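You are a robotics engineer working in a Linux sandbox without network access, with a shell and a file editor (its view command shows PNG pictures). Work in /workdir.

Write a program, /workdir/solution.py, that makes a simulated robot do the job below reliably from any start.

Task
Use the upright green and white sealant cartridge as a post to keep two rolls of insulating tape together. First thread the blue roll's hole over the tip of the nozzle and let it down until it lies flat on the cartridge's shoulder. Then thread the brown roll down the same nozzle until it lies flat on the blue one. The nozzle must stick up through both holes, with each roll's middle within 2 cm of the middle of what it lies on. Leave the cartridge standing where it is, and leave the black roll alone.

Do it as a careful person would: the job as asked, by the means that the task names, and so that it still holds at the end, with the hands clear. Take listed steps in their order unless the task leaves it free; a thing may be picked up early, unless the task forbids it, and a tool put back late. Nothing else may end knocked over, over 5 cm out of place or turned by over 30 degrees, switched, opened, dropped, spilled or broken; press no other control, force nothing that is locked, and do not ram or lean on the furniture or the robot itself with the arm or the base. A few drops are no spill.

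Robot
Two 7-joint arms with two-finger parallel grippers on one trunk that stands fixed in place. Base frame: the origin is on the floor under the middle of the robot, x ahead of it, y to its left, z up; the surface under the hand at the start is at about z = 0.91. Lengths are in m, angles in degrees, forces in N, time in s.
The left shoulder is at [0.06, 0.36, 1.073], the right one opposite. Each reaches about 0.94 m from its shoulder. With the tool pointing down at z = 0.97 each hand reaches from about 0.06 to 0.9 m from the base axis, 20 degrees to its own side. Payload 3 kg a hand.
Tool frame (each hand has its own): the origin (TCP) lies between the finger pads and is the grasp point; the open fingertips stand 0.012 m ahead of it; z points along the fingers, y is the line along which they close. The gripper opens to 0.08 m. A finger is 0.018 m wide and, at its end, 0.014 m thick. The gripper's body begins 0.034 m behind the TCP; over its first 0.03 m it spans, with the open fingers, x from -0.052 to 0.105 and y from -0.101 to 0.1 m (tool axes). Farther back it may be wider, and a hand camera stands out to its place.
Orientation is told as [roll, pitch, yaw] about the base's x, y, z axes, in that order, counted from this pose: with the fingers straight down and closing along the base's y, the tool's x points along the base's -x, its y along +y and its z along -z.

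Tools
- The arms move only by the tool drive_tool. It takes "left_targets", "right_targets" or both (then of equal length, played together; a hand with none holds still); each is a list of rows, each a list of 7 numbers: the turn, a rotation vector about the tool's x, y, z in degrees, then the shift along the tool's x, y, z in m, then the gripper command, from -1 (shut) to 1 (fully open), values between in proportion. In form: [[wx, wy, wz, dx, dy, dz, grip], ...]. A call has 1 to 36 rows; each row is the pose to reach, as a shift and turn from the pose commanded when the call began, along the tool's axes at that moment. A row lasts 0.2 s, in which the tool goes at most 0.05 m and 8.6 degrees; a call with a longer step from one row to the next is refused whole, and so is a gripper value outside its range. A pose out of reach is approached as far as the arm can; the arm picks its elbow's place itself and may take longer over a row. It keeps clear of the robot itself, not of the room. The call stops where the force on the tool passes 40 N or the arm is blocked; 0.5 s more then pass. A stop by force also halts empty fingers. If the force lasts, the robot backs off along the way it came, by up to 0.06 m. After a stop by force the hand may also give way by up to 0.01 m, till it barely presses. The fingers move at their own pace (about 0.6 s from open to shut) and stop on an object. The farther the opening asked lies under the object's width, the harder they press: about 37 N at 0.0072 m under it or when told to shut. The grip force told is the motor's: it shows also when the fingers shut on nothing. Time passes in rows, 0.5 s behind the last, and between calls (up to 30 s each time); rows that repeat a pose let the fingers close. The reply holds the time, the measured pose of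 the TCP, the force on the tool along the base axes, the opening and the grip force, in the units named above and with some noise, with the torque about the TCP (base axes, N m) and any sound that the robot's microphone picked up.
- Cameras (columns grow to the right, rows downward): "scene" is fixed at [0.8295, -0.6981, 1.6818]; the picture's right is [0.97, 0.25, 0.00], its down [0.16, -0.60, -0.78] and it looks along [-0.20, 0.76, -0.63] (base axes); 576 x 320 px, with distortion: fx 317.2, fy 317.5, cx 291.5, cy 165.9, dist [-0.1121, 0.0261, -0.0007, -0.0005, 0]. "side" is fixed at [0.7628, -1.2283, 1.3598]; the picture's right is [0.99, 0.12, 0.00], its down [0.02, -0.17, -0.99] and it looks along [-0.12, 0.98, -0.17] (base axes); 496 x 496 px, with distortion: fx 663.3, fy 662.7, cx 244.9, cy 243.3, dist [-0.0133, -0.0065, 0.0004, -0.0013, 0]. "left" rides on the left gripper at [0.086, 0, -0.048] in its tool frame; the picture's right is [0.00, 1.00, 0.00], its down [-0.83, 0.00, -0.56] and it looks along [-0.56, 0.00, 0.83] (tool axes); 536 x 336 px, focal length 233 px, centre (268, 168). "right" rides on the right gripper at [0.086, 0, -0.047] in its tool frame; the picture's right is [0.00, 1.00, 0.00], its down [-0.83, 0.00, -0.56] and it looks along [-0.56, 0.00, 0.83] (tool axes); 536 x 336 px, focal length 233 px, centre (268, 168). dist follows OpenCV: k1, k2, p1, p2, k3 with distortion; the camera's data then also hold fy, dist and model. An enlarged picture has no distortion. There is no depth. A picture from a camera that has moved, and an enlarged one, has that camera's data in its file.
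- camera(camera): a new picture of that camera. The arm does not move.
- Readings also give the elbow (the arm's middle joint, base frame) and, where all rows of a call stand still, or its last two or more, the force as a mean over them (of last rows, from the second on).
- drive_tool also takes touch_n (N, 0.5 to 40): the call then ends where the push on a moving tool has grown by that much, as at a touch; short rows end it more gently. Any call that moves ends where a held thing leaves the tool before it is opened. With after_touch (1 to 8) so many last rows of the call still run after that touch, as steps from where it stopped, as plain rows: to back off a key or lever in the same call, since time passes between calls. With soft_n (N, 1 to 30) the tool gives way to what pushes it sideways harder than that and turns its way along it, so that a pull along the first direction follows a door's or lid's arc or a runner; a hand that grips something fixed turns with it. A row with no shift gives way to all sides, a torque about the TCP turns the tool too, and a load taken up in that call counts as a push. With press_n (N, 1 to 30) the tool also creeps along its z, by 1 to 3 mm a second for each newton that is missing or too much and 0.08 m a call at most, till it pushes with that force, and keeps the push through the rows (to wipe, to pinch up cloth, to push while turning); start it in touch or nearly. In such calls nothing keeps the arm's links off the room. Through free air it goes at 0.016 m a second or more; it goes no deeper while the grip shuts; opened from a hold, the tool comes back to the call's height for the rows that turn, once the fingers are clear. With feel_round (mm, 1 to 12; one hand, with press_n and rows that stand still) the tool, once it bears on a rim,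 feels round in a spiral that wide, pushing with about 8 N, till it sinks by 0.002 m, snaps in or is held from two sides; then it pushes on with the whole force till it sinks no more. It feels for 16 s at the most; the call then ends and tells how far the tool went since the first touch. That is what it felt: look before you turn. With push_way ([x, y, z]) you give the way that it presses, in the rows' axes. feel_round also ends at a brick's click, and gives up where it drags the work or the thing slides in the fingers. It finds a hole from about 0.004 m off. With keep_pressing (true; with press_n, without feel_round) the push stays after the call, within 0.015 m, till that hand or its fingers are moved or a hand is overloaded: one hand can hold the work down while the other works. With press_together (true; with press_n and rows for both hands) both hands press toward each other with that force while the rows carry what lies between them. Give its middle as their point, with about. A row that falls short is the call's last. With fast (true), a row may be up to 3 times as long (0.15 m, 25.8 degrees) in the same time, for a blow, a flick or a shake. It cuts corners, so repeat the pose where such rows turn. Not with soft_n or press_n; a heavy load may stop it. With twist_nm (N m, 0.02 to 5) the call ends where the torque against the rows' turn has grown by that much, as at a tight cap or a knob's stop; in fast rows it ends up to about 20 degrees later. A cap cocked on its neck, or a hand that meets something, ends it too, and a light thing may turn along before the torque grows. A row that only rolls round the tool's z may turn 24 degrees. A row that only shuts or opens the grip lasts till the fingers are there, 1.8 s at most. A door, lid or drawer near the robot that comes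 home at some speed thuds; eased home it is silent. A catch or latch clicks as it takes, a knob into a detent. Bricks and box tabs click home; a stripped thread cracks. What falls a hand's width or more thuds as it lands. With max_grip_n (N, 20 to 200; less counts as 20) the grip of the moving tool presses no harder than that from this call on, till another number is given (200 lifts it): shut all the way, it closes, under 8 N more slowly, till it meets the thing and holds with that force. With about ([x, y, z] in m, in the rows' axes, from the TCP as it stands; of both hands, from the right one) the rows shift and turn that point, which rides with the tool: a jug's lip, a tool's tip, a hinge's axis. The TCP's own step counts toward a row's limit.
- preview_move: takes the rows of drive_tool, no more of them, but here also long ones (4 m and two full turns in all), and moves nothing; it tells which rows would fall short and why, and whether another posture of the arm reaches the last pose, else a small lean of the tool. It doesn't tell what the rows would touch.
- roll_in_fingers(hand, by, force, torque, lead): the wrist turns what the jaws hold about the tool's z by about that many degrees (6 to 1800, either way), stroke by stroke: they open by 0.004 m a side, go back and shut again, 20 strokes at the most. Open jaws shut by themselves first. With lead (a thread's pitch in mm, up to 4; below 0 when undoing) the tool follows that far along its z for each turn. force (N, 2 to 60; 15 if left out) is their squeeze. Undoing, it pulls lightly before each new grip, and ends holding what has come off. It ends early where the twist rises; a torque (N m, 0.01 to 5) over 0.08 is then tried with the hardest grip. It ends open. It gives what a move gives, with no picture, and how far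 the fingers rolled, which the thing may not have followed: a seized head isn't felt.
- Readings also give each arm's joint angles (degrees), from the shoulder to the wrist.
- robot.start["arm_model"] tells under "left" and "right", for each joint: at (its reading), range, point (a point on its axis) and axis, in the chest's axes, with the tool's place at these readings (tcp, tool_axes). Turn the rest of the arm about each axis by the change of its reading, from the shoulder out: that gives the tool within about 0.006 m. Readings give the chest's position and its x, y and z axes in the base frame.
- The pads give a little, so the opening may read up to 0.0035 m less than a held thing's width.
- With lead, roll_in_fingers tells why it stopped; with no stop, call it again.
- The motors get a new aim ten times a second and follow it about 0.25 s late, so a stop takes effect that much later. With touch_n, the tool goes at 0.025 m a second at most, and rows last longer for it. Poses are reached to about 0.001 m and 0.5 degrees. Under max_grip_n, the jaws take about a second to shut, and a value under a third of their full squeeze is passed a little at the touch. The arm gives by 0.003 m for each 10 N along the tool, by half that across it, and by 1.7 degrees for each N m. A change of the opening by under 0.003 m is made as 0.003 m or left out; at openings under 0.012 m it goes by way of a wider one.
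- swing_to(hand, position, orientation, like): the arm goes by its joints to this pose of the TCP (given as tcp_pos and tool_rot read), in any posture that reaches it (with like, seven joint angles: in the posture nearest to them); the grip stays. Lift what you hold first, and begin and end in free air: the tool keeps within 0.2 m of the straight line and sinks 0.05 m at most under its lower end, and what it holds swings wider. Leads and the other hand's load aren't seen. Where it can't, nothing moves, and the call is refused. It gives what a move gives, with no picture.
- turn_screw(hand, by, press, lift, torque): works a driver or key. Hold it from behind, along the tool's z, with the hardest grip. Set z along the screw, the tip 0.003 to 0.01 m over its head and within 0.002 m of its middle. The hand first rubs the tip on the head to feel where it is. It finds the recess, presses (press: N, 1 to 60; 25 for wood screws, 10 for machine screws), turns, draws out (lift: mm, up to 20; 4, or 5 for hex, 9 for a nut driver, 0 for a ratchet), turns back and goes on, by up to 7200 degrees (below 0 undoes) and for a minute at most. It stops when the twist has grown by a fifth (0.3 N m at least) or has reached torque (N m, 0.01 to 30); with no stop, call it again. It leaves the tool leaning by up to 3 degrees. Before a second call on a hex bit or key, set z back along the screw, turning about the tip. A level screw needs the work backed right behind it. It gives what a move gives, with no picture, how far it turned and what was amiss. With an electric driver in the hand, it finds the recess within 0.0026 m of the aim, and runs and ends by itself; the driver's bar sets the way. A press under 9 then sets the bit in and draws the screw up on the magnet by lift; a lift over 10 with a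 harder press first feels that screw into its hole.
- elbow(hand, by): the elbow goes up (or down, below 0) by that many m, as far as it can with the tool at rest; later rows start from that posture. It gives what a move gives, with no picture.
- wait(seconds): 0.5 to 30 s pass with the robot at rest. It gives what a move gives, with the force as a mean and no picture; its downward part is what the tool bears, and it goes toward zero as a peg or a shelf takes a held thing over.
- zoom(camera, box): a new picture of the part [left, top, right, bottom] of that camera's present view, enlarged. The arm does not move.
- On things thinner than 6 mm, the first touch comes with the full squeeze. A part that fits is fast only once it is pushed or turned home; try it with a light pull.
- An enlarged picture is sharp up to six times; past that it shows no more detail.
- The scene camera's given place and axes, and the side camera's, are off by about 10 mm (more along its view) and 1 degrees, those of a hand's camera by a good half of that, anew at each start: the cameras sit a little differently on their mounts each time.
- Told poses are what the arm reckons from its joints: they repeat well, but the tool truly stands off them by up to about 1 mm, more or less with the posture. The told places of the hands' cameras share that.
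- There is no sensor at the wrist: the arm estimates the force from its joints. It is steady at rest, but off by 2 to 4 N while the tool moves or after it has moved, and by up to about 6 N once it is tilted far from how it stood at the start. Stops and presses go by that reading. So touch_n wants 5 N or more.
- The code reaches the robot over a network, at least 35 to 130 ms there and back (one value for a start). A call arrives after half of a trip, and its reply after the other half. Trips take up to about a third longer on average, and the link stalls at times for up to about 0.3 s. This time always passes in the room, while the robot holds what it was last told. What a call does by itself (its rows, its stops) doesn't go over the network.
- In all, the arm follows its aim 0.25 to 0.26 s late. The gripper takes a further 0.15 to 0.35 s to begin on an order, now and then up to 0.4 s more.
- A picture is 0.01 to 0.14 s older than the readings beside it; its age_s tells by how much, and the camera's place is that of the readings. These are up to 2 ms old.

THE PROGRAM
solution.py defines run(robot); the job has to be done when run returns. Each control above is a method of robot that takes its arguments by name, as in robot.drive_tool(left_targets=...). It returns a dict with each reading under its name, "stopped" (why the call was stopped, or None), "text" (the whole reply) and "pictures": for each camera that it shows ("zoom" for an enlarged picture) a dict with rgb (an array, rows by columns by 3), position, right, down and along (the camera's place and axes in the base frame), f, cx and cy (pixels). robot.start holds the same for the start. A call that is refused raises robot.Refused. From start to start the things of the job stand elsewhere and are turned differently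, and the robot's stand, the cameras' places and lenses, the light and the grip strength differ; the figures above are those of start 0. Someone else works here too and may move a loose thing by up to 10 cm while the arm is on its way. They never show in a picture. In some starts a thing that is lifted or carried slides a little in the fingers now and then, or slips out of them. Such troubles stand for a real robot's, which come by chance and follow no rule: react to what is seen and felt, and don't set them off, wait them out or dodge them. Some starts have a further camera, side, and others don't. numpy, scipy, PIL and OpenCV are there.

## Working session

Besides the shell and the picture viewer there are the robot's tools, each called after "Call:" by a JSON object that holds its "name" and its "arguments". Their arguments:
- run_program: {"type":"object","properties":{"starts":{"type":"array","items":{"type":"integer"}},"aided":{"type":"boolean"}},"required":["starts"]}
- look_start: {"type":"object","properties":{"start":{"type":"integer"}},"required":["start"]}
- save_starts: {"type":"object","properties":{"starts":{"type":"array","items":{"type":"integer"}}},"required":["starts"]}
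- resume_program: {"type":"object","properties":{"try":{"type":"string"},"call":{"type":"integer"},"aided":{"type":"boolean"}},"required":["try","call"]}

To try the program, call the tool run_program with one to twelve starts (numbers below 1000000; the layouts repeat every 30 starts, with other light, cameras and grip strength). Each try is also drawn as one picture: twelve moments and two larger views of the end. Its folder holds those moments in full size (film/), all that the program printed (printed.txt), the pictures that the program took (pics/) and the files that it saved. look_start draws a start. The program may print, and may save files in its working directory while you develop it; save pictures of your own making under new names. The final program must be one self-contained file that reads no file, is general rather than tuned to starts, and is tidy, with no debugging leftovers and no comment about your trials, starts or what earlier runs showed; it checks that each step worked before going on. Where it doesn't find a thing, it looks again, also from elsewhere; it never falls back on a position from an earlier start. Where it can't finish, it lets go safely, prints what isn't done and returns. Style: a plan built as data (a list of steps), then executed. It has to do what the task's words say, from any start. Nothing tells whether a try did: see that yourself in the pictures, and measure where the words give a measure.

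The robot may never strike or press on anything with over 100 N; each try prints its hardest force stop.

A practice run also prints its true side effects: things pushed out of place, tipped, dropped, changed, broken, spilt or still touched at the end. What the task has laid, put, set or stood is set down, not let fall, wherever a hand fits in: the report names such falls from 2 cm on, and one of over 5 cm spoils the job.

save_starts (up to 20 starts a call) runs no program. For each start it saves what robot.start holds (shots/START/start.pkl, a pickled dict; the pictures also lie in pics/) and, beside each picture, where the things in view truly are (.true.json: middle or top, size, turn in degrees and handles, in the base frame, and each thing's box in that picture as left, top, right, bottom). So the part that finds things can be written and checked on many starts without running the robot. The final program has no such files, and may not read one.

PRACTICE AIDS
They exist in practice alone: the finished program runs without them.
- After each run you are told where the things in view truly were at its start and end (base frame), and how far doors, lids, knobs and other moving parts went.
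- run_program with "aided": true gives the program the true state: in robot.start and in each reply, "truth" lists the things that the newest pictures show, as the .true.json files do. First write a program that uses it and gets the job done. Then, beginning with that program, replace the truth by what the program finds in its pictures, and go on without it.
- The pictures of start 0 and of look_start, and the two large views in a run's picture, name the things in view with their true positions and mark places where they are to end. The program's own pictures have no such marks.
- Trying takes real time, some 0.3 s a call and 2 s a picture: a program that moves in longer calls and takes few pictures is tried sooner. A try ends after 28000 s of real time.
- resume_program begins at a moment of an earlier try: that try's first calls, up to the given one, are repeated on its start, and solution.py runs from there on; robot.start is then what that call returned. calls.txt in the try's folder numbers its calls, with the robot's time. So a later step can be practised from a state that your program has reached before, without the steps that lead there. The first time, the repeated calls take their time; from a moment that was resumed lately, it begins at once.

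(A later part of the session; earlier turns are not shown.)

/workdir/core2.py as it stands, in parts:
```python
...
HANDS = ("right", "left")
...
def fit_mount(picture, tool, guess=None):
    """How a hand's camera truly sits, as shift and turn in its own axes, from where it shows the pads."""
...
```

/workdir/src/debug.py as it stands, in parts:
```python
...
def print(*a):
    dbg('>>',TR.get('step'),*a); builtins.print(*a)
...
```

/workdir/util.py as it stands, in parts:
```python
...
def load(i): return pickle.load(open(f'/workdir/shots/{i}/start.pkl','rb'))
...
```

View /workdir/v/show.png

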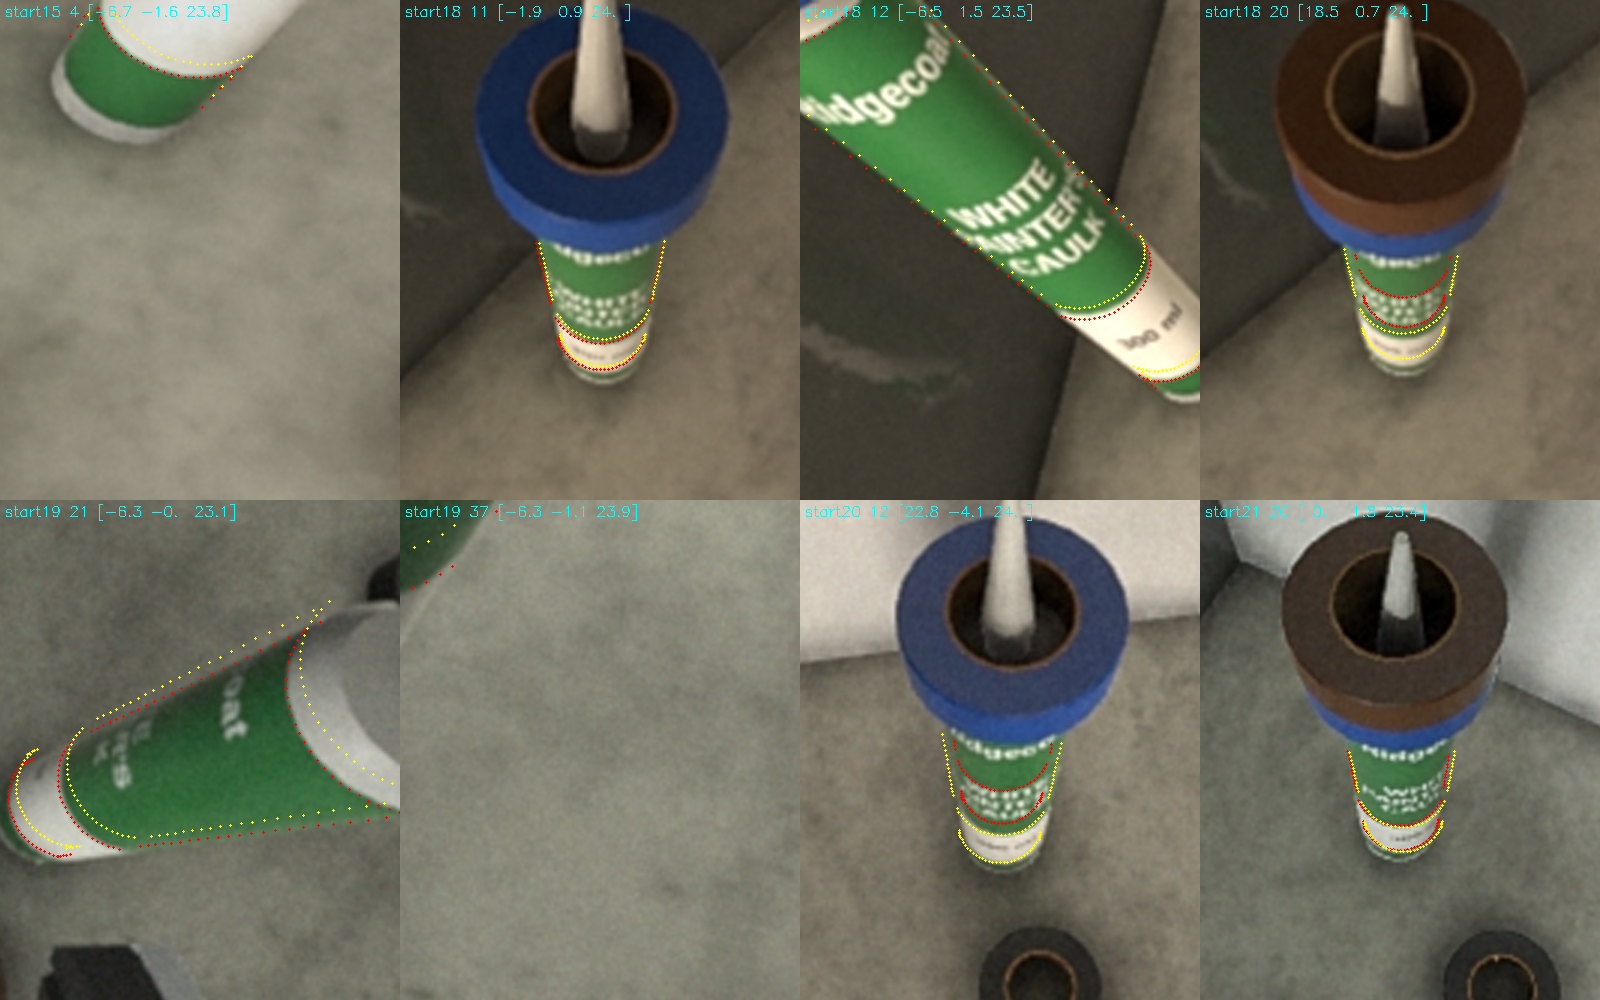

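```bash
cd /workdir && grep -v "lying\|cpu" runs/021_start19/debug.txt | cut -c1-170 | awk '{printf "%s%s", ($1 ~ /^pic|^PLAN|^>>|^grip/ ? "\n" : " |"), $0}' | tr -s ' '
```

```text
 pic0 scene survey t=0.0 | mount 0.91 [-5.9 1.2 -5.2 -1. ]
 pic1 right survey t=0.0 | mount 0.99 [-0.8 -4.6 -4.6 3.5]
 pic2 left survey t=0.0 | corner 0.87 [463.4 156.9 -0.8] gaps [463.8 195. ] | corner 0.84 [443.1 162.5 -0.5] gaps [444.3 201.1] | cart 0.63 [ 2.5 -4.5] | cart 0.62 [-2.2 -3.2] | corner 0.88 [450. 162.8 -0.9] gaps [456.3 197.9] | cart 0.80 [11.5 21.7] | mount 0.91 [-5.8 1.2 -5.3 -0.6]
 pic3 right find t=0.0 | search blue 0.54 [-27.9 -12.3 25. ] 90/0 | roll blue [-27.9 -12.3 25. ] 90/0 | cart 0.61 [-2.1 -3.2] | corner 0.94 [445.8 163.1 -0.8] gaps [452.1 198.1]
PLAN None | drift [-9.5 1.6 15.9 45.7 16.3 68.6 50.6] [ 8.4 0.3 -8.8 -0.6 0.5 0.7 -0.1] | mount 1.00 [-5.3 1.2 -4.4 0.1]
 pic4 right choose t=20.3 | search blue 0.96 [-2.8 0.3 0.5] 0/0 | roll blue [-2.8 0.3 0.5] 0/0 | cart 0.43 [-1.8 -0.8] | corner 0.91 [438.8 167.3 -0.5] gaps [446. 203.]
PLAN r-14 cost 46.1 -95>-65 RELAY [74.2 5.7 92. ] n=7 foot [0. 3.5] lean 0 entry [ 33.8 57.4 -4. 36. 14.9 78.5 -55.1] | drift [ 3.3 38.4 7.3 20.3 20.5 58.3 2.7] [-2.1 -7. 3.1 12.9 -0.1 -5.7 -2.1] | mount 0.85 [-6.3 1.1 -6. 0.8]
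 pic5 right approach t=57.3 | roll blue [-0.5 -0.9 0.5] 0/0 | corner 0.90 [438.8 165.9 -0.5] gaps [446. 201.7] | mount 0.87 [-6.5 1. -5.4 0.3]
 pic6 right approach t=58.8 | roll blue [-0.4 -0.4 0.5] 0/0 | corner 0.86 [438.8 166.4 -0.5] gaps [446.2 202.2] | mount 0.70 [-6.1 0.6 -5.5 0.6]
 pic7 right approach t=60.1 | search blue 1.00 [-1.5 0.2 0.5] 0/0 | roll blue [-1.5 0.2 0.5] 0/0 | corner 0.85 [438.8 166.5 -0.5] gaps [446.2 202.3]
 pic8 scene approach t=60.1 | cart 0.80 [-1.9 -3.1]
>> approach Setback: the blue roll lies differently now
 grip 0.080 t=62.4 w 80.2 F 0.1 z 952.9 [-1.1 1.7 -0.2] [-1.2 0.7 -0.1] gap 2.2
PLAN l-14 cost 24.7 -125>-110 RELAY [52.7 10.9 92. ] n=7 foot [0. 3.5] lean 0 entry [ 84.9 26.5 -69.8 89.8 11.7 76.4 70.8] | drift [58.2 -0.8 -1.9 51.3 3.5 62.7 64.1] [-19.9 -0.4 19.2 0.7 1.3 -0.5 -0.6] | mount 0.85 [-2. -4.1 -3.9 2.1]
 pic9 left approach t=118.1 | roll blue [1. 1.3 0.5] 0/0 | corner 0.83 [447.8 167.3 -0.2] gaps [456.3 204. ] | mount 0.77 [-1.9 -4.1 -3.9 3.7]
 pic10 left approach t=120.5 | roll blue [-0.1 0.4 0.5] 0/0 | corner 0.85 [447.8 165.5 0.1] gaps [457.4 203.1] | mount 0.74 [-1.4 -4. -3.6 3.1]
 pic11 left approach t=121.9 | roll blue [-0.5 0.5 0.5] 0/0 | corner 0.43 [447.8 165.9 0.2] gaps [457.5 203.6]
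 pic12 scene approach t=121.9 | cart 0.79 [-1.9 -3.1]
 grip 0.056 t=125.4 w 67.3 F 41.1 z 925.1 [ 0.3 -0.2 2.4] [ 0.2 -0.2 1.9] gap 6.9
 pic13 left carry t=126.6 | HOLD 0.79 [ 0.2 -0.8 -5.1] -13.7 err [-1.5 0.2 0.5] 0/0
 pic14 left set_down t=128.2 | HOLD 0.87 [ 0.3 -1.4 -5. ] -13.5 err [-1.9 0.5 0.2] 0/1
 grip 0.080 t=132.1 w 80.2 F 0.0 z 925.6 [-0.4 0.5 4.3] [0. 0.4 2.2] gap 14.2 | mount 0.84 [-2.5 -4.5 -3.9 5.2]
 pic15 left inspect t=135.5 | roll blue [0.4 2.9 0.5] 0/0 | corner 1.00 [447.8 167.6 0. ] gaps [456.9 204.8]
PLAN l52 cost 16.7 50>7 post n=9 foot [ 9. -18.2] lean 0 entry [ 67.6 -1.7 -11. 113.6 -49.4 88.9 -62.7] | drift [ 67.6 -1.7 -11. 113.6 -49.4 88.9 -62.7] [ 7.2 0. -7.2 -0.2 0.1 0.2 0. ] | mount 0.85 [-2.1 -7.4 -4.8 4.3]
 pic16 left approach t=151.6 | roll blue [-6.3 -3.5 0.5] 0/0 | cart 0.50 [-5.6 -0.5] | corner 0.53 [446.4 159.7 -0.3] gaps [458.2 193.5] | mount 0.85 [-2.1 -8. -5.1 4.5]
 pic17 left approach t=153.9 | roll blue [-4.1 -2. 0.5] 0/0 | corner 0.97 [446.4 161.2 -0.3] gaps [458.1 195. ]
 pic18 left approach t=155.4 | search blue 0.74 [-3. -1.2 0.5] 0/0 | roll blue [-3. -1.2 0.5] 0/0 | corner 0.98 [446.4 161.7 -0.3] gaps [457.9 195.4]
 pic19 scene approach t=155.4 | cart 0.79 [-2.1 -3. ]
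 grip 0.056 t=159.5 w 66.1 F 40.8 z 925.1 [ 0.4 -1.3 2. ] [ 0.3 -1.2 1.9] gap 11.3 | STOP carry 160.7 drive_tool stopped in row 3 (left hand): the held thing left the tool; the commanded pose is now the measured one [ 1.6 -0.3 0.3]
>> carry Setback: the blue roll slipped out of the fingers
 grip 0.080 t=162.2 w 80.2 F 0.0 z 960.5 [ 1.6 -0.3 0.3] [ 1.5 -0.6 0.2] gap 12.1
 pic20 left find t=165.6 | search blue 0.95 [-6.7 -3.7 0.5] 0/0 | roll blue [-6.7 -3.7 0.5] 0/0 | cart 0.50 [-5.8 0.2] | corner 0.57 [445. 160.7 -0.4] gaps [456.6 193.6]
PLAN l52 cost 17.9 42>12 post n=9 foot [ 9. -18.2] lean 0 entry [ 42.7 -6.1 13.6 119.1 -50.4 81.9 -66.8]
 pic21 left approach t=175.1 | roll blue [-6.8 -3.4 0.5] 0/0 | cart 0.53 [-6.3 0. ] | corner 0.59 [441.6 161.1 -0.4] gaps [453.6 194.1]
 pic22 left approach t=177.4 | roll blue [-4.1 -2.6 0.5] 0/0 | cart 0.64 [-5.3 0.8] | corner 0.97 [441.6 161.8 -0.4] gaps [452.7 194. ]
 pic23 left approach t=179.0 | search blue 0.66 [-2.5 -1.9 0.5] 0/0 | roll blue [-2.5 -1.8 0.5] 0/0 | corner 0.98 [441.6 161.8 -0.4] gaps [452.7 194.1]
 pic24 scene approach t=179.0 | cart 0.81 [-2. -2.9]
 grip 0.056 t=183.0 w 66.9 F 41.3 z 926.5 [ 0.7 -0.6 2. ] [ 0.6 -0.4 1.8] gap 8.4 | STOP carry 184.3 drive_tool stopped in row 3 (left hand): the held thing left the tool; the commanded pose is now the measured one [ 0.9 -0.9 0. ]
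>> carry Setback: the blue roll slipped out of the fingers
 grip 0.080 t=185.7 w 80.2 F 0.1 z 960.3 [ 0.9 -0.9 0. ] [ 0.9 -0.9 -0.1] gap 8.9
 pic25 left find t=189.1 | search blue 0.91 [-6.5 -3.3 0.5] 0/0 | roll blue [-6.5 -3.3 0.5] 0/0 | cart 0.52 [-5.8 0.6] | corner 0.64 [437.2 161.2 -0.3] gaps [448.9 193.6]
PLAN l52 cost 15.9 48>5 post n=9 foot [ 9. -18.1] lean 0 entry [ 37.5 -3.3 19. 115.5 -49. 86.3 -64.3]
 pic26 left approach t=197.1 | roll blue [-6.5 -3.9 0.5] 0/0 | cart 0.58 [-6. -0.6] | corner 0.66 [425.3 160.9 -0.5] gaps [436.7 194.2]
 pic27 left approach t=199.5 | roll blue [-4.1 -2.7 0.5] 0/0 | corner 0.96 [425.3 161.7 -0.4] gaps [437.1 195.2]
 pic28 left approach t=201.0 | roll blue [-2.8 -2.1 0.5] 0/0 | corner 0.97 [425.3 162. -0.4] gaps [437.1 195.5]
 pic29 scene approach t=201.0 | cart 0.81 [-2.1 -3. ]
 grip 0.056 t=204.9 w 66.1 F 41.2 z 925.8 [ 0.6 -0.5 2.3] [ 0.6 -0.6 2.3] gap 11.4
 pic30 left carry t=206.1 | HOLD 0.93 [ 1.7 0.1 -11. ] 52.0 err [-2.4 -2.3 -1.4] 0/1
 pic31 left thread t=208.3 | HOLD 0.93 [ 2.4 -1.1 -10.9] 52.3 err [-2.4 -1.1 -2.2] 0/1 | cart 0.52 [-4.4 -0.9]
 pic32 left thread t=212.3 | HOLD 0.93 [ 2.2 -1.1 -10.7] 53.0 err [-2.1 -1. -2.4] 1/1 | nozzle 1.00 [-3.8 -0.5]
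 pic33 left set_down t=216.7 | HOLD 0.94 [ 2.3 -1.2 -11.3] 53.1 err [-2.6 -0.6 -2.2] 0/0
 grip 0.080 t=219.3 w 80.2 F 0.1 z 1147.4 [ 0.8 -1. 2. ] [ 0. -0.8 2.2] gap 18.8
 pic34 left inspect t=222.4 | roll blue [-3.6 -0. -4.4] 1/1 | cart 0.56 [-4.9 0.5] | corner 0.99 [424.3 165.4 -0.4] gaps [434.9 197.8] |ACCEPT? blue [-0.7 -0.5 -4.4] tilt 0.7
PLAN l52 cost 10.8 22>18 post n=9 foot [ 9. -20.] lean 0 entry [ 53.8 -3.6 13.7 117.1 -53.6 75.4 -71.2]
 pic35 left approach t=231.1 | roll brown [-7. -1.1 0.5] 0/0 | cart 0.60 [-6. -1.1] | corner 1.00 [424.3 162.6 -0.4] gaps [435.7 196.4]
 pic36 left approach t=233.4 | roll brown [-4.1 -0.8 0.5] 0/0 | cart 0.54 [-5.8 -1. ] | corner 0.98 [424.3 161.8 -0.5] gaps [435.3 195.3]
 pic37 left approach t=234.9 | roll brown [-3. -1.1 0.5] 0/0 | cart 0.72 [-6.3 -1.1]
 grip 0.056 t=238.7 w 66.9 F 41.1 z 925.1 [ 0.6 -1.2 2.6] [ 1.2 -0.6 2.1] gap 21.9
 pic38 left carry t=239.8 | HOLD 0.86 [ 2.8 -0.4 -7.1] 52.6 err [-2.6 -1.3 -1.6] 1/0
 pic39 left thread t=240.9 | HOLD 0.86 [ 3.1 -0.6 -7.5] 52.7 err [-2.6 -0.9 -2.2] 0/1 | cart 0.64 [-4.7 -1.3]
 pic40 left thread t=245.0 | HOLD 0.85 [ 2.8 -0.9 -7.1] 53.0 err [-2.8 -1.6 -1.5] 1/1 | nozzle 1.00 [-3.8 -1.2]
 pic41 left set_down t=248.3 | HOLD 0.92 [ 3.1 -0.8 -7.2] 53.3 err [-2.4 -1.3 -2.1] 0/1
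 grip 0.080 t=250.7 w 80.2 F 0.0 z 1161.5 [-0.1 -0.1 2.6] [0.1 0.3 3. ] gap 19.1
 pic42 left inspect t=253.7 | roll brown [-4.3 -0.6 -3.9] 1/1 | cart 0.57 [-5.3 0.1] | corner 1.00 [423.8 164.2 -0.4] gaps [434.7 196.8] |ACCEPT? brown [ 0.1 -0.7 -3.9] tilt 1.3
>> inspect Done: both rolls lie on the cartridge, with the nozzle through their holes.
```

```bash
cd /workdir && cat > /tmp/x.py <<'EOF'
import pickle,numpy as np,cv2
np.set_printoptions(precision=4,suppress=True,linewidth=200)
L=pickle.load(open('/workdir/runs/021_start19/log.pkl','rb'))
ims=[]
for k in (2,9,15,16,17,42):
    e=L[k]; p=e['picture']; P,R,w=e['tool']
    print(k,(np.array(p['position'])-P)@R,np.array(p['along'])@R,np.array(p['right'])@R,p['f'],p['cx'],p['cy'],p.get('age_s'),w)
    im=cv2.resize(p['rgb'][230:336,70:200,::-1],None,fx=4,fy=4,interpolation=cv2.INTER_CUBIC); cv2.line(im,(0,100),(520,100),(0,0,255)); cv2.line(im,(380,0),(380,420),(0,0,255)); ims.append(im)
cv2.imwrite('/workdir/v/show.png',np.vstack([np.hstack(ims[:3]),np.hstack(ims[3:])]))
EOF
python3 /tmp/x.py; sed -n 50,75p runs/021_start19/calls.txt | tr '\n' ';'
```

```text
2 [ 0.0866 -0.0012 -0.0461] [-0.5621  0.0012  0.8271] [ 0.0004  1.     -0.0012] 233.1 268.0 168.0 0.046 0.0802
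9 [ 0.0876  0.     -0.0464] [-0.5631  0.001   0.8265] [-0.0004  1.     -0.0016] 233.1 268.0 168.0 0.05 0.0802
15 [ 0.0874  0.0007 -0.0466] [-0.5626  0.0004  0.8268] [-0.0001  1.0001 -0.0006] 233.1 268.0 168.0 0.035 0.0802
16 [ 0.0842  0.0003 -0.0475] [-0.5623  0.0006  0.827 ] [ 0.0004  0.9999 -0.0004] 233.1 268.0 168.0 0.044 0.0802
17 [ 0.0837  0.0004 -0.0476] [-0.5626 -0.0009  0.8266] [-0.0005  1.      0.0008] 233.1 268.0 168.0 0.031 0.0802
42 [ 0.0841  0.0009 -0.0474] [-0.5619 -0.0005  0.8273] [-0.0004  1.0001  0.0005] 233.1 268.0 168.0 0.051 0.0802
50 132.1 s drive_tool;51 133.2 s drive_tool;52 135.5 s drive_tool;53 135.6 s camera;54 144.3 s swing_to;55 145.6 s swing_to;56 147.0 s swing_to;57 148.5 s swing_to;58 151.6 s swing_to;59 151.6 s camera;60 153.9 s drive_tool;61 154.0 s camera;62 155.4 s drive_tool;63 155.5 s camera;64 155.9 s camera;65 158.2 s drive_tool;66 159.5 s drive_tool;67 160.7 s drive_tool;68 162.2 s drive_tool;69 163.4 s drive_tool;70 165.6 s drive_tool;71 165.6 s camera;72 175.1 s swing_to;73 175.1 s camera;74 177.4 s drive_tool;75 177.4 s camera;
```

View /workdir/v/show.png

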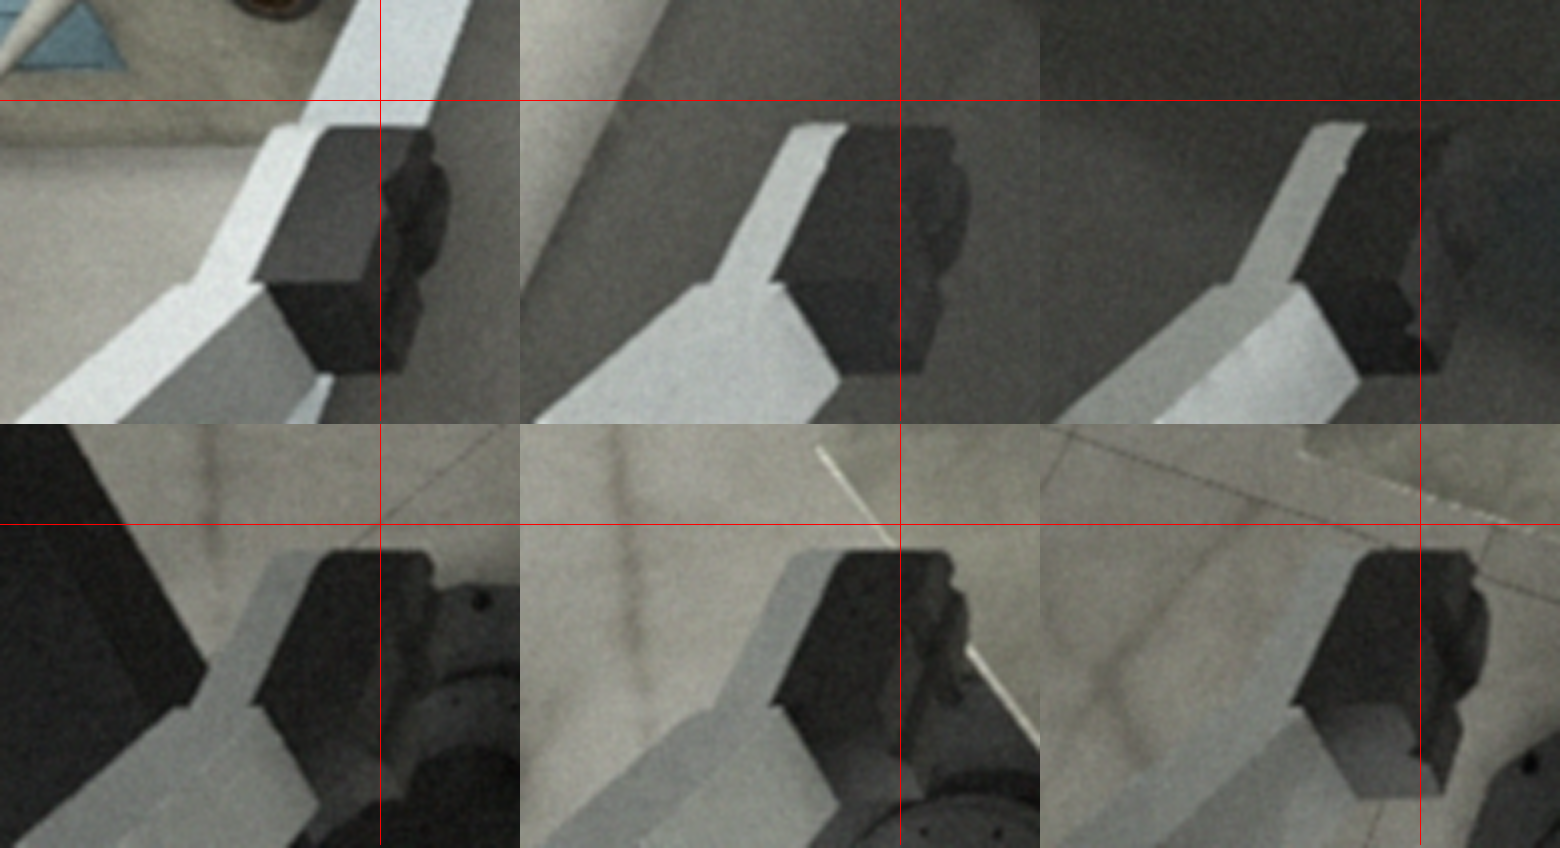

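```bash
cd /workdir
cat > t_m2.py <<'EOF'
import pickle,glob,sys
from core2 import *
np.set_printoptions(precision=1,suppress=True,linewidth=200)
for d in sorted(sum((glob.glob('runs/%s_*'%a) for a in sys.argv[1:]),[])):
    L=pickle.load(open(d+'/log.pkl','rb'))
    for h in HANDS:
        T=[];M=[]
        for e in L[:45]:
            if e['camera']==h and e['tool'][2]>.079:
                P,R,w=e['tool']; T.append((np.array(e['picture']['position'])-P)@R*1000)
                m,s=fit_mount(dict(e['picture'],position=P+R@[.086,0,-.047]),e['tool'],M[-1]/1000 if len(M)>1 else None)
                if s>.6: M.append(m*1000)
        if len(M)>3: M=np.array(M)[:,[0,1,2,5]]; print(d[5:],h,len(M),'told',np.mean(T,0),np.ptp(T,axis=0),'mount',np.median(M,0),'range',np.ptp(M,axis=0),'first',M[0]-np.median(M,0))
EOF
OMP_NUM_THREADS=1 python3 t_m2.py 021
```

```text
021_start12 right 9 told [ 86.1   0.2 -48.1] [0.7 0.9 0.6] mount [ 2.7 -4.6 -3.8  2.7] range [0.2 0.2 0.2 1.7] first [ 0.1 -0.  -0.1  1.3]
021_start16 right 9 told [ 86.4  -0.1 -47.5] [2.  0.8 1.1] mount [-1.   1.8 10.  -1.6] range [0.4 0.4 0.2 2.2] first [ 0.  -0.3  0.1  0. ]
021_start16 left 5 told [ 85.4  -0.3 -45.8] [0.7 1.7 0.6] mount [-3.6  2.   7.9 -1.4] range [0.1 0.4 0.2 1.8] first [ 0.  -0.3  0.1 -0.2]
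021_start17 right 9 told [ 86.5  -0.2 -47.7] [0.6 1.2 0.6] mount [-2.4  1.2  6.2 -5.8] range [0.2 0.2 0.1 2.6] first [-0.   0.   0.  -0.5]
021_start18 right 23 told [ 86.3   0.3 -48. ] [0.9 1.6 1.2] mount [ 1.5 -3.6 11.4 -0.4] range [0.4 0.4 0.4 5.6] first [-0.3 -0.3  0.  -3.7]
021_start19 right 6 told [ 86.    0.1 -48.4] [0.9 0.6 1.2] mount [-5.9  1.9 -6.4  0.3] range [0.6 0.3 0.2 1.6] first [-0.   0.   0.1 -1.1]
021_start19 left 21 told [ 84.7   0.3 -47.3] [4.3 2.2 1.7] mount [-1.8 -5.7 -4.2  4.1] range [0.4 0.3 0.2 3.4] first [-0.2  0.1  0.  -0.6]
021_start20 right 22 told [ 86.2   0.4 -47.9] [0.7 1.1 1. ] mount [-3.9  1.7 -6.3  2.5] range [0.4 0.4 0.3 4.2] first [-0.1 -0.2 -0.   0.2]
021_start21 right 9 told [ 86.6   0.1 -47.5] [1.4 1.6 1. ] mount [  3.6  -2.7 -10.3  -1. ] range [0.4 0.3 0.2 2. ] first [-0.1  0.2 -0.1 -0.7]
021_start22 left 21 told [ 84.2   0.2 -47.5] [2.6 2.5 3.4] mount [  3.6  -5.1  -2.1 -12.3] range [0.6 0.2 0.3 5.8] first [-0.2 -0.   0.1 -1.5]
021_start23 right 9 told [ 86.    0.1 -47.7] [1.6 1.4 1.7] mount [-3.3  1.4  8.9  1.6] range [1.  0.5 0.2 4.1] first [ 0.  -0.1  0.  -2.2]
021_start24 left 9 told [ 84.6  -0.1 -46.5] [1.6 3.3 1.2] mount [-4.6  5.6 -1.7  1.6] range [0.6 0.4 0.4 4.8] first [ 0.   0.2 -0.2 -0. ]
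021_start25 right 15 told [ 86.4  -0.3 -47.7] [0.9 0.9 1.2] mount [ 3.7 -1.8 -0.6  1. ] range [0.3 0.3 0.2 3.2] first [ 0.1  0.1 -0.1  1. ]
021_start26 right 5 told [ 86.2  -0.5 -47.9] [0.6 0.9 0.4] mount [-7.9  2.   7.1  2.7] range [0.4 0.2 0.2 4.9] first [-0.3  0.1  0.  -2.4]
021_start26 left 5 told [ 85.5   0.6 -46.1] [1.7 1.8 0.2] mount [-1.   7.3  7.4  2.6] range [0.2 0.3 0.1 3.3] first [-0.2  0.2 -0.  -2.6]
```

```bash
cd /workdir && ls && wc -l src/*.py && cat src/p0_head.py src/p1_arm.py
```

```text
b2.sh
build.py
core.py
core2.py
dbg.sh
feas.py
kin.py
mont.py
old
pics
room0.py
rooms0.pkl
rooms1.pkl
runs
shots
show.py
solution.py
src
start0
t_calib.py
t_cart.py
t_cd.py
t_col.py
t_draw.py
t_find.py
t_fol.py
t_fp.py
t_hard.py
t_hard2.py
t_hold.py
t_m2.py
t_mount.py
t_noz.py
t_pad.py
t_pass.py
t_plan.py
t_post.py
t_r10.py
t_r11.py
t_r12.py
t_r13.py
t_r2.py
t_r3.py
t_r4.py
t_r5.py
t_r6.py
t_r7.py
t_r8.py
t_r9.py
t_radii.py
t_relay.py
t_rolls.py
t_search.py
t_v2.py
t_wall.py
tab.py
tl.py
util.py
v
vis.py
   83 src/debug.py
   13 src/exp1.py
  129 src/p0_head.py
  122 src/p1_arm.py
  417 src/p2_plan.py
  402 src/p3_vision.py
   94 src/p4_rig.py
  341 src/p5_job.py
   56 src/probe.py
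 1657 total
"""Threads the blue and then the brown roll of tape onto the nozzle of the sealant cartridge.

A roll is taken across its rim with the hand tilted, so that the nozzle passes in front of the hand's
body and the hand's camera looks down through the roll's hole. Lengths are in m.
"""
from collections import Counter, defaultdict, namedtuple
from operator import attrgetter

import cv2
import numpy as np
from scipy.ndimage import maximum_filter, maximum_filter1d, uniform_filter1d
from scipy.spatial.distance import cdist
from scipy.spatial.transform import Rotation

HANDS = ("right", "left")
UP = np.array([0.0, 0.0, 1.0])
HEADINGS = np.arange(-180, 180, 2.5)

# The furniture: a counter between a tall panel, a back wall and a dish tray.
COUNTER_Z, COUNTER_DEPTH, PANEL_THICKNESS, PANEL_SEAM = 0.91, 0.605, 0.03, 0.001
TRAY_FROM_PANEL, TRAY_FRONT, TRAY_BACK, TRAY_Z = 0.445, 0.02, 0.505, 0.945

# The things: a roll of tape, and the cartridge with the heights at which its print changes colour.
ROLL_R, RIM_R, CORE_R, HOLE_R, ROLL_H = 0.034, 0.0333, 0.019, 0.0185, 0.019
TUBE_R, NOZZLE_R = 0.024, 0.008
SHOULDER_Z, NOZZLE_FOOT_Z, TIP_Z = COUNTER_Z + np.array([0.2165, 0.23, 0.283])
LABEL_Z = COUNTER_Z + np.array([0.007, 0.027, 0.083, 0.2065])


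def unit(vectors):
    return vectors / np.maximum(np.linalg.norm(vectors, axis=-1, keepdims=True), 1e-12)


def dot(a, b):
    return (a * b).sum(-1, keepdims=True)


def turned(rotvec):
    return Rotation.from_rotvec(rotvec).as_matrix()


def circle(count):
    angle = (np.arange(count) + 0.5) * 2 * np.pi / count
    return np.stack([np.cos(angle), np.sin(angle), 0 * angle], -1)


def about_z(degrees):
    return turned(np.multiply.outer(np.radians(degrees), UP))


def tipped(old, new):
    """The least turn that takes one direction to another."""
    axis = np.cross(old, new)
    return turned(unit(axis) * np.arctan2(np.linalg.norm(axis, axis=-1, keepdims=True), dot(old, new)))


def aim(tilt):
    """Tool axes with the fingers tilted from straight down toward x, and the camera on that side."""
    return turned(np.multiply.outer(np.radians(-tilt), [0, 1, 0])) @ np.diag([1.0, -1.0, -1.0])


def apart(a, b):
    """The level distance between points."""
    return np.linalg.norm(a[..., :2] - b[..., :2], axis=-1)


def half_height(up):
    """How far a roll with this axis reaches above and below its middle."""
    return ROLL_R * np.linalg.norm(up[..., :2], axis=-1) + ROLL_H / 2 * np.abs(up[..., 2])


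class Roll(namedtuple("Roll", "middle up")):
    """A roll's middle and the direction of its axis."""

    def tilt(self):
        return np.degrees(np.arccos(min(abs(self.up[2]), 1)))

    def on_post(self):
        return self.middle[2] > LABEL_Z[2]

    def frames(self):
        """The roll's axes for every heading from which a hand may come, over either face."""
        flipped = np.diag([1.0, -1.0, -1.0])
        return tipped(UP, self.up) @ np.concatenate([about_z(HEADINGS), about_z(HEADINGS) @ flipped])


class Corner:
    """The counter's front corner at the tall panel: u runs to the back wall, v into the panel."""

    def __init__(self, x, y, yaw):
        self.pose = np.array([x, y, yaw])
        self.origin = np.array([x, y, 0.0])
        self.axes = turned([0, 0, yaw])

    def local(self, points):
        return (points - self.origin) @ self.axes

    def place(self, u, v, z=COUNTER_Z):
        return self.origin + np.stack(np.broadcast_arrays(u, v, z), -1) @ self.axes.T


class Scene:
    """What is known of the room: the corner, the cartridge's foot, the loose rolls and the threaded ones."""

    def __init__(self):
        self.corner = None
        self.cartridge = None
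        self.rolls = {}
        self.threaded = {}

    def seat(self, wall_gap=0.0):
        """Where the middle of the next roll is to lie: on the cartridge's axis, as far as the walls allow."""
        u, v, _ = self.corner.local(self.cartridge)
        u -= np.clip(u + ROLL_R + wall_gap - COUNTER_DEPTH, 0, 0.005 + wall_gap)
        v -= np.clip(v + ROLL_R + wall_gap, 0, 0.005 + wall_gap)
        return self.corner.place(u, v, SHOULDER_Z + (len(self.threaded) + 0.5) * ROLL_H)

    def move_cartridge(self, xy):
        shift = np.append(xy - self.cartridge[:2], 0)
        self.cartridge = self.cartridge + shift
        self.threaded = {colour: Roll(middle + shift, up) for colour, (middle, up) in self.threaded.items()}

    def room(self, middles, colour):
        """The gap that this roll would have at these middles to the other things, the walls and the tray."""
        u, v, _ = self.corner.local(middles).T
        others = [self.cartridge] + [roll.middle for name, roll in self.rolls.items() if name != colour]
        return np.min([COUNTER_DEPTH - u, -v, v + TRAY_FROM_PANEL]
                      + [apart(middles, other) - ROLL_R for other in others], 0) - ROLL_R


# ---------------------------------------------------------------------------------------------- the arms

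UPPER_ARM, FOREARM, CRANK, WRIST, TOOL = 0.316, 0.384, 0.0825, 0.088, 0.207
RIGHT_SHOULDER = np.array([0.06, -0.36, 1.073])
LINK_STEPS = [(0, 0, 0), (0, 0, -1), (0, UPPER_ARM, 1), (CRANK, 0, 1), (-CRANK, FOREARM, -1), (0, 0, 1),
              (WRIST, 0, 1)]
JOINT_SIGN, JOINT_ZERO = np.array([1, 1, 1, -1, 1, -1, 1]), np.radians([0, 0, 0, 0, 0, 180, 180])
JOINT_LOW, JOINT_HIGH = np.radians([(-164, 164), (-99, 99), (-164, 164), (6, 174), (-164, 164), (-33, 179),
                                    (-209, 119)]).T


def chain(start, end, radius, count):
    return [(*point, radius) for point in np.linspace(start, end, count)]


# Balls (x, y, z, radius) that cover the links, by the index of each link's frame, and the hand.
LINK_BALLS = {
    1: chain((0, 0, -0.075), (0, 0, 0.075), 0.066, 3) + chain((0, -0.08, 0.03), (0, -0.17, 0), 0.066, 3),
    2: chain((0, 0, -0.1), (0.02, 0.01, -0.05), 0.064, 2) + chain((CRANK, 0.02, 0), (CRANK, 0.06, 0), 0.064, 2),
    3: chain((0, 0, 0.02), (0, 0, 0.06), 0.064, 2) + chain((-0.06, 0.05, 0.01), (-CRANK, 0.1, 0), 0.064, 2),
    4: [(0, 0, -0.225, 0.066), (0, 0.04, -0.18, 0.058)] + chain((0, 0.075, -0.14), (0, 0.09, -0.05), 0.042, 4)
    + chain((0, 0.04, 0), (0, 0.082, 0), 0.06, 2),
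    5: [(0, 0, 0.008, 0.06), (0.045, 0.02, 0.005, 0.06)] + chain((WRIST, 0.04, 0), (WRIST, -0.015, 0), 0.058, 3),
}
BODY_BALLS = ([(0, 0, -0.135, 0.05), (0.05, 0, -0.088, 0.016), (0.092, 0, -0.07, 0.021)]
              + chain((0, -0.07, -0.125), (0, 0.07, -0.125), 0.03, 2)
              + chain((0, -0.078, -0.092), (0, 0.078, -0.092), 0.026, 7)
              + chain((0, -0.078, -0.064), (0, 0.078, -0.064), 0.026, 7)
              + chain((0, -0.081, -0.05), (0, 0.081, -0.05), 0.0195, 11))
UNDERSIDE_BALLS = [(-0.041, y, z, 0.0135) for y in (-0.007, 0.007) for z in (-0.056, -0.075)]
FINGER_BALLS = [(0, 0.007, 0.002, 0.0115), (0, 0.011, -0.012, 0.011), (0, 0.016, -0.026, 0.013)]
WIDEST, NARROW = 0.08, 2 * ROLL_R + 0.003
FIRST_FOREARM_BALL, FIRST_HAND_BALL = np.cumsum([len(balls) for balls in LINK_BALLS.values()])[[2, 4]]


class Arm:
    """The kinematics of one arm, for many postures at once. The left arm mirrors the right one."""

    def __init__(self, hand):
        self.hand = hand
        self.mirror = np.array([1, 1 if hand == "right" else -1, 1])
        self.shoulder = RIGHT_SHOULDER * self.mirror

    def frames(self, joints):
        """Origin and axes of the seven joints and of the tool."""
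        angles = np.atleast_2d(joints) * JOINT_SIGN + JOINT_ZERO
        axes, origin = np.tile(np.eye(3), (len(angles), 1, 1)), RIGHT_SHOULDER
        frames = []
        for angle, (across, along, twist) in zip(angles.T[..., None], LINK_STEPS):
            x, y, z = axes.transpose(2, 0, 1)
            if twist:
                y, z = twist * z, -twist * y
            origin = origin + across * x + along * z
            cosine, sine = np.cos(angle), np.sin(angle)
            axes = np.stack([cosine * x + sine * y, cosine * y - sine * x, z], -1)
            frames.append((origin * self.mirror, axes * self.mirror[:, None]))
        origin = origin + TOOL * axes[..., 2]
        return frames + [(origin * self.mirror, axes * self.mirror[:, None] * self.mirror)]

    def tool(self, joints):
        return self.frames(joints)[-1]

    def balls(self, joints, opening=WIDEST):
        """Middles and radii of the balls that cover the arm and the hand."""
        frames, middles, radii = self.frames(joints), [], []
        fingers = [(x, side * (y + opening / 2), z, r) for x, y, z, r in FINGER_BALLS for side in (-1, 1)]
        for index, balls in [*LINK_BALLS.items(), (7, BODY_BALLS + UNDERSIDE_BALLS + fingers)]:
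            balls, (origin, axes) = np.array(balls), frames[index]
            middles.append(origin[:, None] + balls[:, :3] @ axes.transpose(0, 2, 1))
            radii.append(balls[:, 3])
        return np.concatenate(middles, 1), np.concatenate(radii)

    def postures(self, positions, axes, step=4):
        """The postures that reach these tool poses, for steps of the last joint, and the pose of each."""
        positions = np.atleast_2d(positions) * self.mirror
        axes = axes.reshape(-1, 3, 3) * self.mirror[:, None] * self.mirror
        last = np.arange(JOINT_LOW[6], JOINT_HIGH[6], np.radians(step)) + JOINT_ZERO[6]
        pose = np.repeat(np.arange(len(positions)), len(last))
        t7 = np.tile(last, len(positions))[:, None]
        x7, y7, z7 = axes[pose].transpose(2, 0, 1)
        x6, y6, z6 = np.cos(t7) * x7 - np.sin(t7) * y7, -z7, np.sin(t7) * x7 + np.cos(t7) * y7
        span = RIGHT_SHOULDER - (positions[pose] - TOOL * z7 - WRIST * x6)
        upper, fore = np.hypot(UPPER_ARM, CRANK), np.hypot(FOREARM, CRANK)
        found = []
        with np.errstate(invalid="ignore", divide="ignore"):
            t4 = -(np.arctan(CRANK / UPPER_ARM) + np.arctan(CRANK / FOREARM)
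                   + np.arccos((dot(span, span) - upper ** 2 - fore ** 2) / (2 * upper * fore)))
            c4, s4 = np.cos(t4), np.sin(t4)
            across, along = CRANK * (1 - c4) - UPPER_ARM * s4, CRANK * s4 - UPPER_ARM * c4 - FOREARM
            for wrist in (1, -1):
                t6 = (np.arctan2(dot(span, x6), dot(span, y6))
                      + wrist * np.arccos(along / np.hypot(dot(span, x6), dot(span, y6))))
                x5, z5 = np.cos(t6) * x6 - np.sin(t6) * y6, np.sin(t6) * x6 + np.cos(t6) * y6
                t5 = np.arctan2(dot(span, z6) / across, dot(span, x5) / across)
                x4 = np.cos(t5) * x5 + np.sin(t5) * z6
                x3, z3 = c4 * x4 - s4 * z5, s4 * x4 + c4 * z5
                for flip in (1, -1):
                    t1, t2 = np.arctan2(flip * z3[:, 1:2], flip * z3[:, :1]), flip * np.arccos(z3[:, 2:])
                    x2 = np.hstack([np.cos(t1) * np.cos(t2), np.sin(t1) * np.cos(t2), -np.sin(t2)])
                    t3 = np.arctan2(dot(x3, np.hstack([-np.sin(t1), np.cos(t1), 0 * t1])), dot(x3, x2))
                    joints = (np.hstack([t1, t2, t3, t4, t5, t6, t7]) - JOINT_ZERO) * JOINT_SIGN
                    found.append(JOINT_LOW + (joints - JOINT_LOW) % (2 * np.pi))
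            joints = np.concatenate(found)
            valid = (joints < JOINT_HIGH).all(1)
        return joints[valid], np.tile(pose, len(found))[valid]

    def follow(self, joints, position, axes, steps):
        """The postures along a straight move of the tool with the least joint motion, and the miss at its end."""
        joints, path = np.atleast_2d(joints), []
        for left in [*range(steps, 0, -1), 1, 1]:
            *frames, (tcp, tool_axes) = self.frames(joints)
            turn = Rotation.from_matrix(axes @ tool_axes.transpose(0, 2, 1)).as_rotvec()
            error = np.concatenate([position - tcp, turn], 1)
            spin = np.stack([frame[..., 2] for _, frame in frames], 1) * JOINT_SIGN[:, None] * self.mirror[1]
            lever = tcp[:, None] - np.stack([origin for origin, _ in frames], 1)
            jacobian = np.concatenate([np.cross(spin, lever), spin], 2)
            damped = jacobian.transpose(0, 2, 1) @ jacobian + 1e-5 * np.eye(6)
            joints = joints + (jacobian @ np.linalg.solve(damped, error[..., None] / left))[..., 0]
            path.append(joints)
        return np.stack(path[:steps - 1] + path[-1:], 1), np.linalg.norm(error[:, :3], axis=1)
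```

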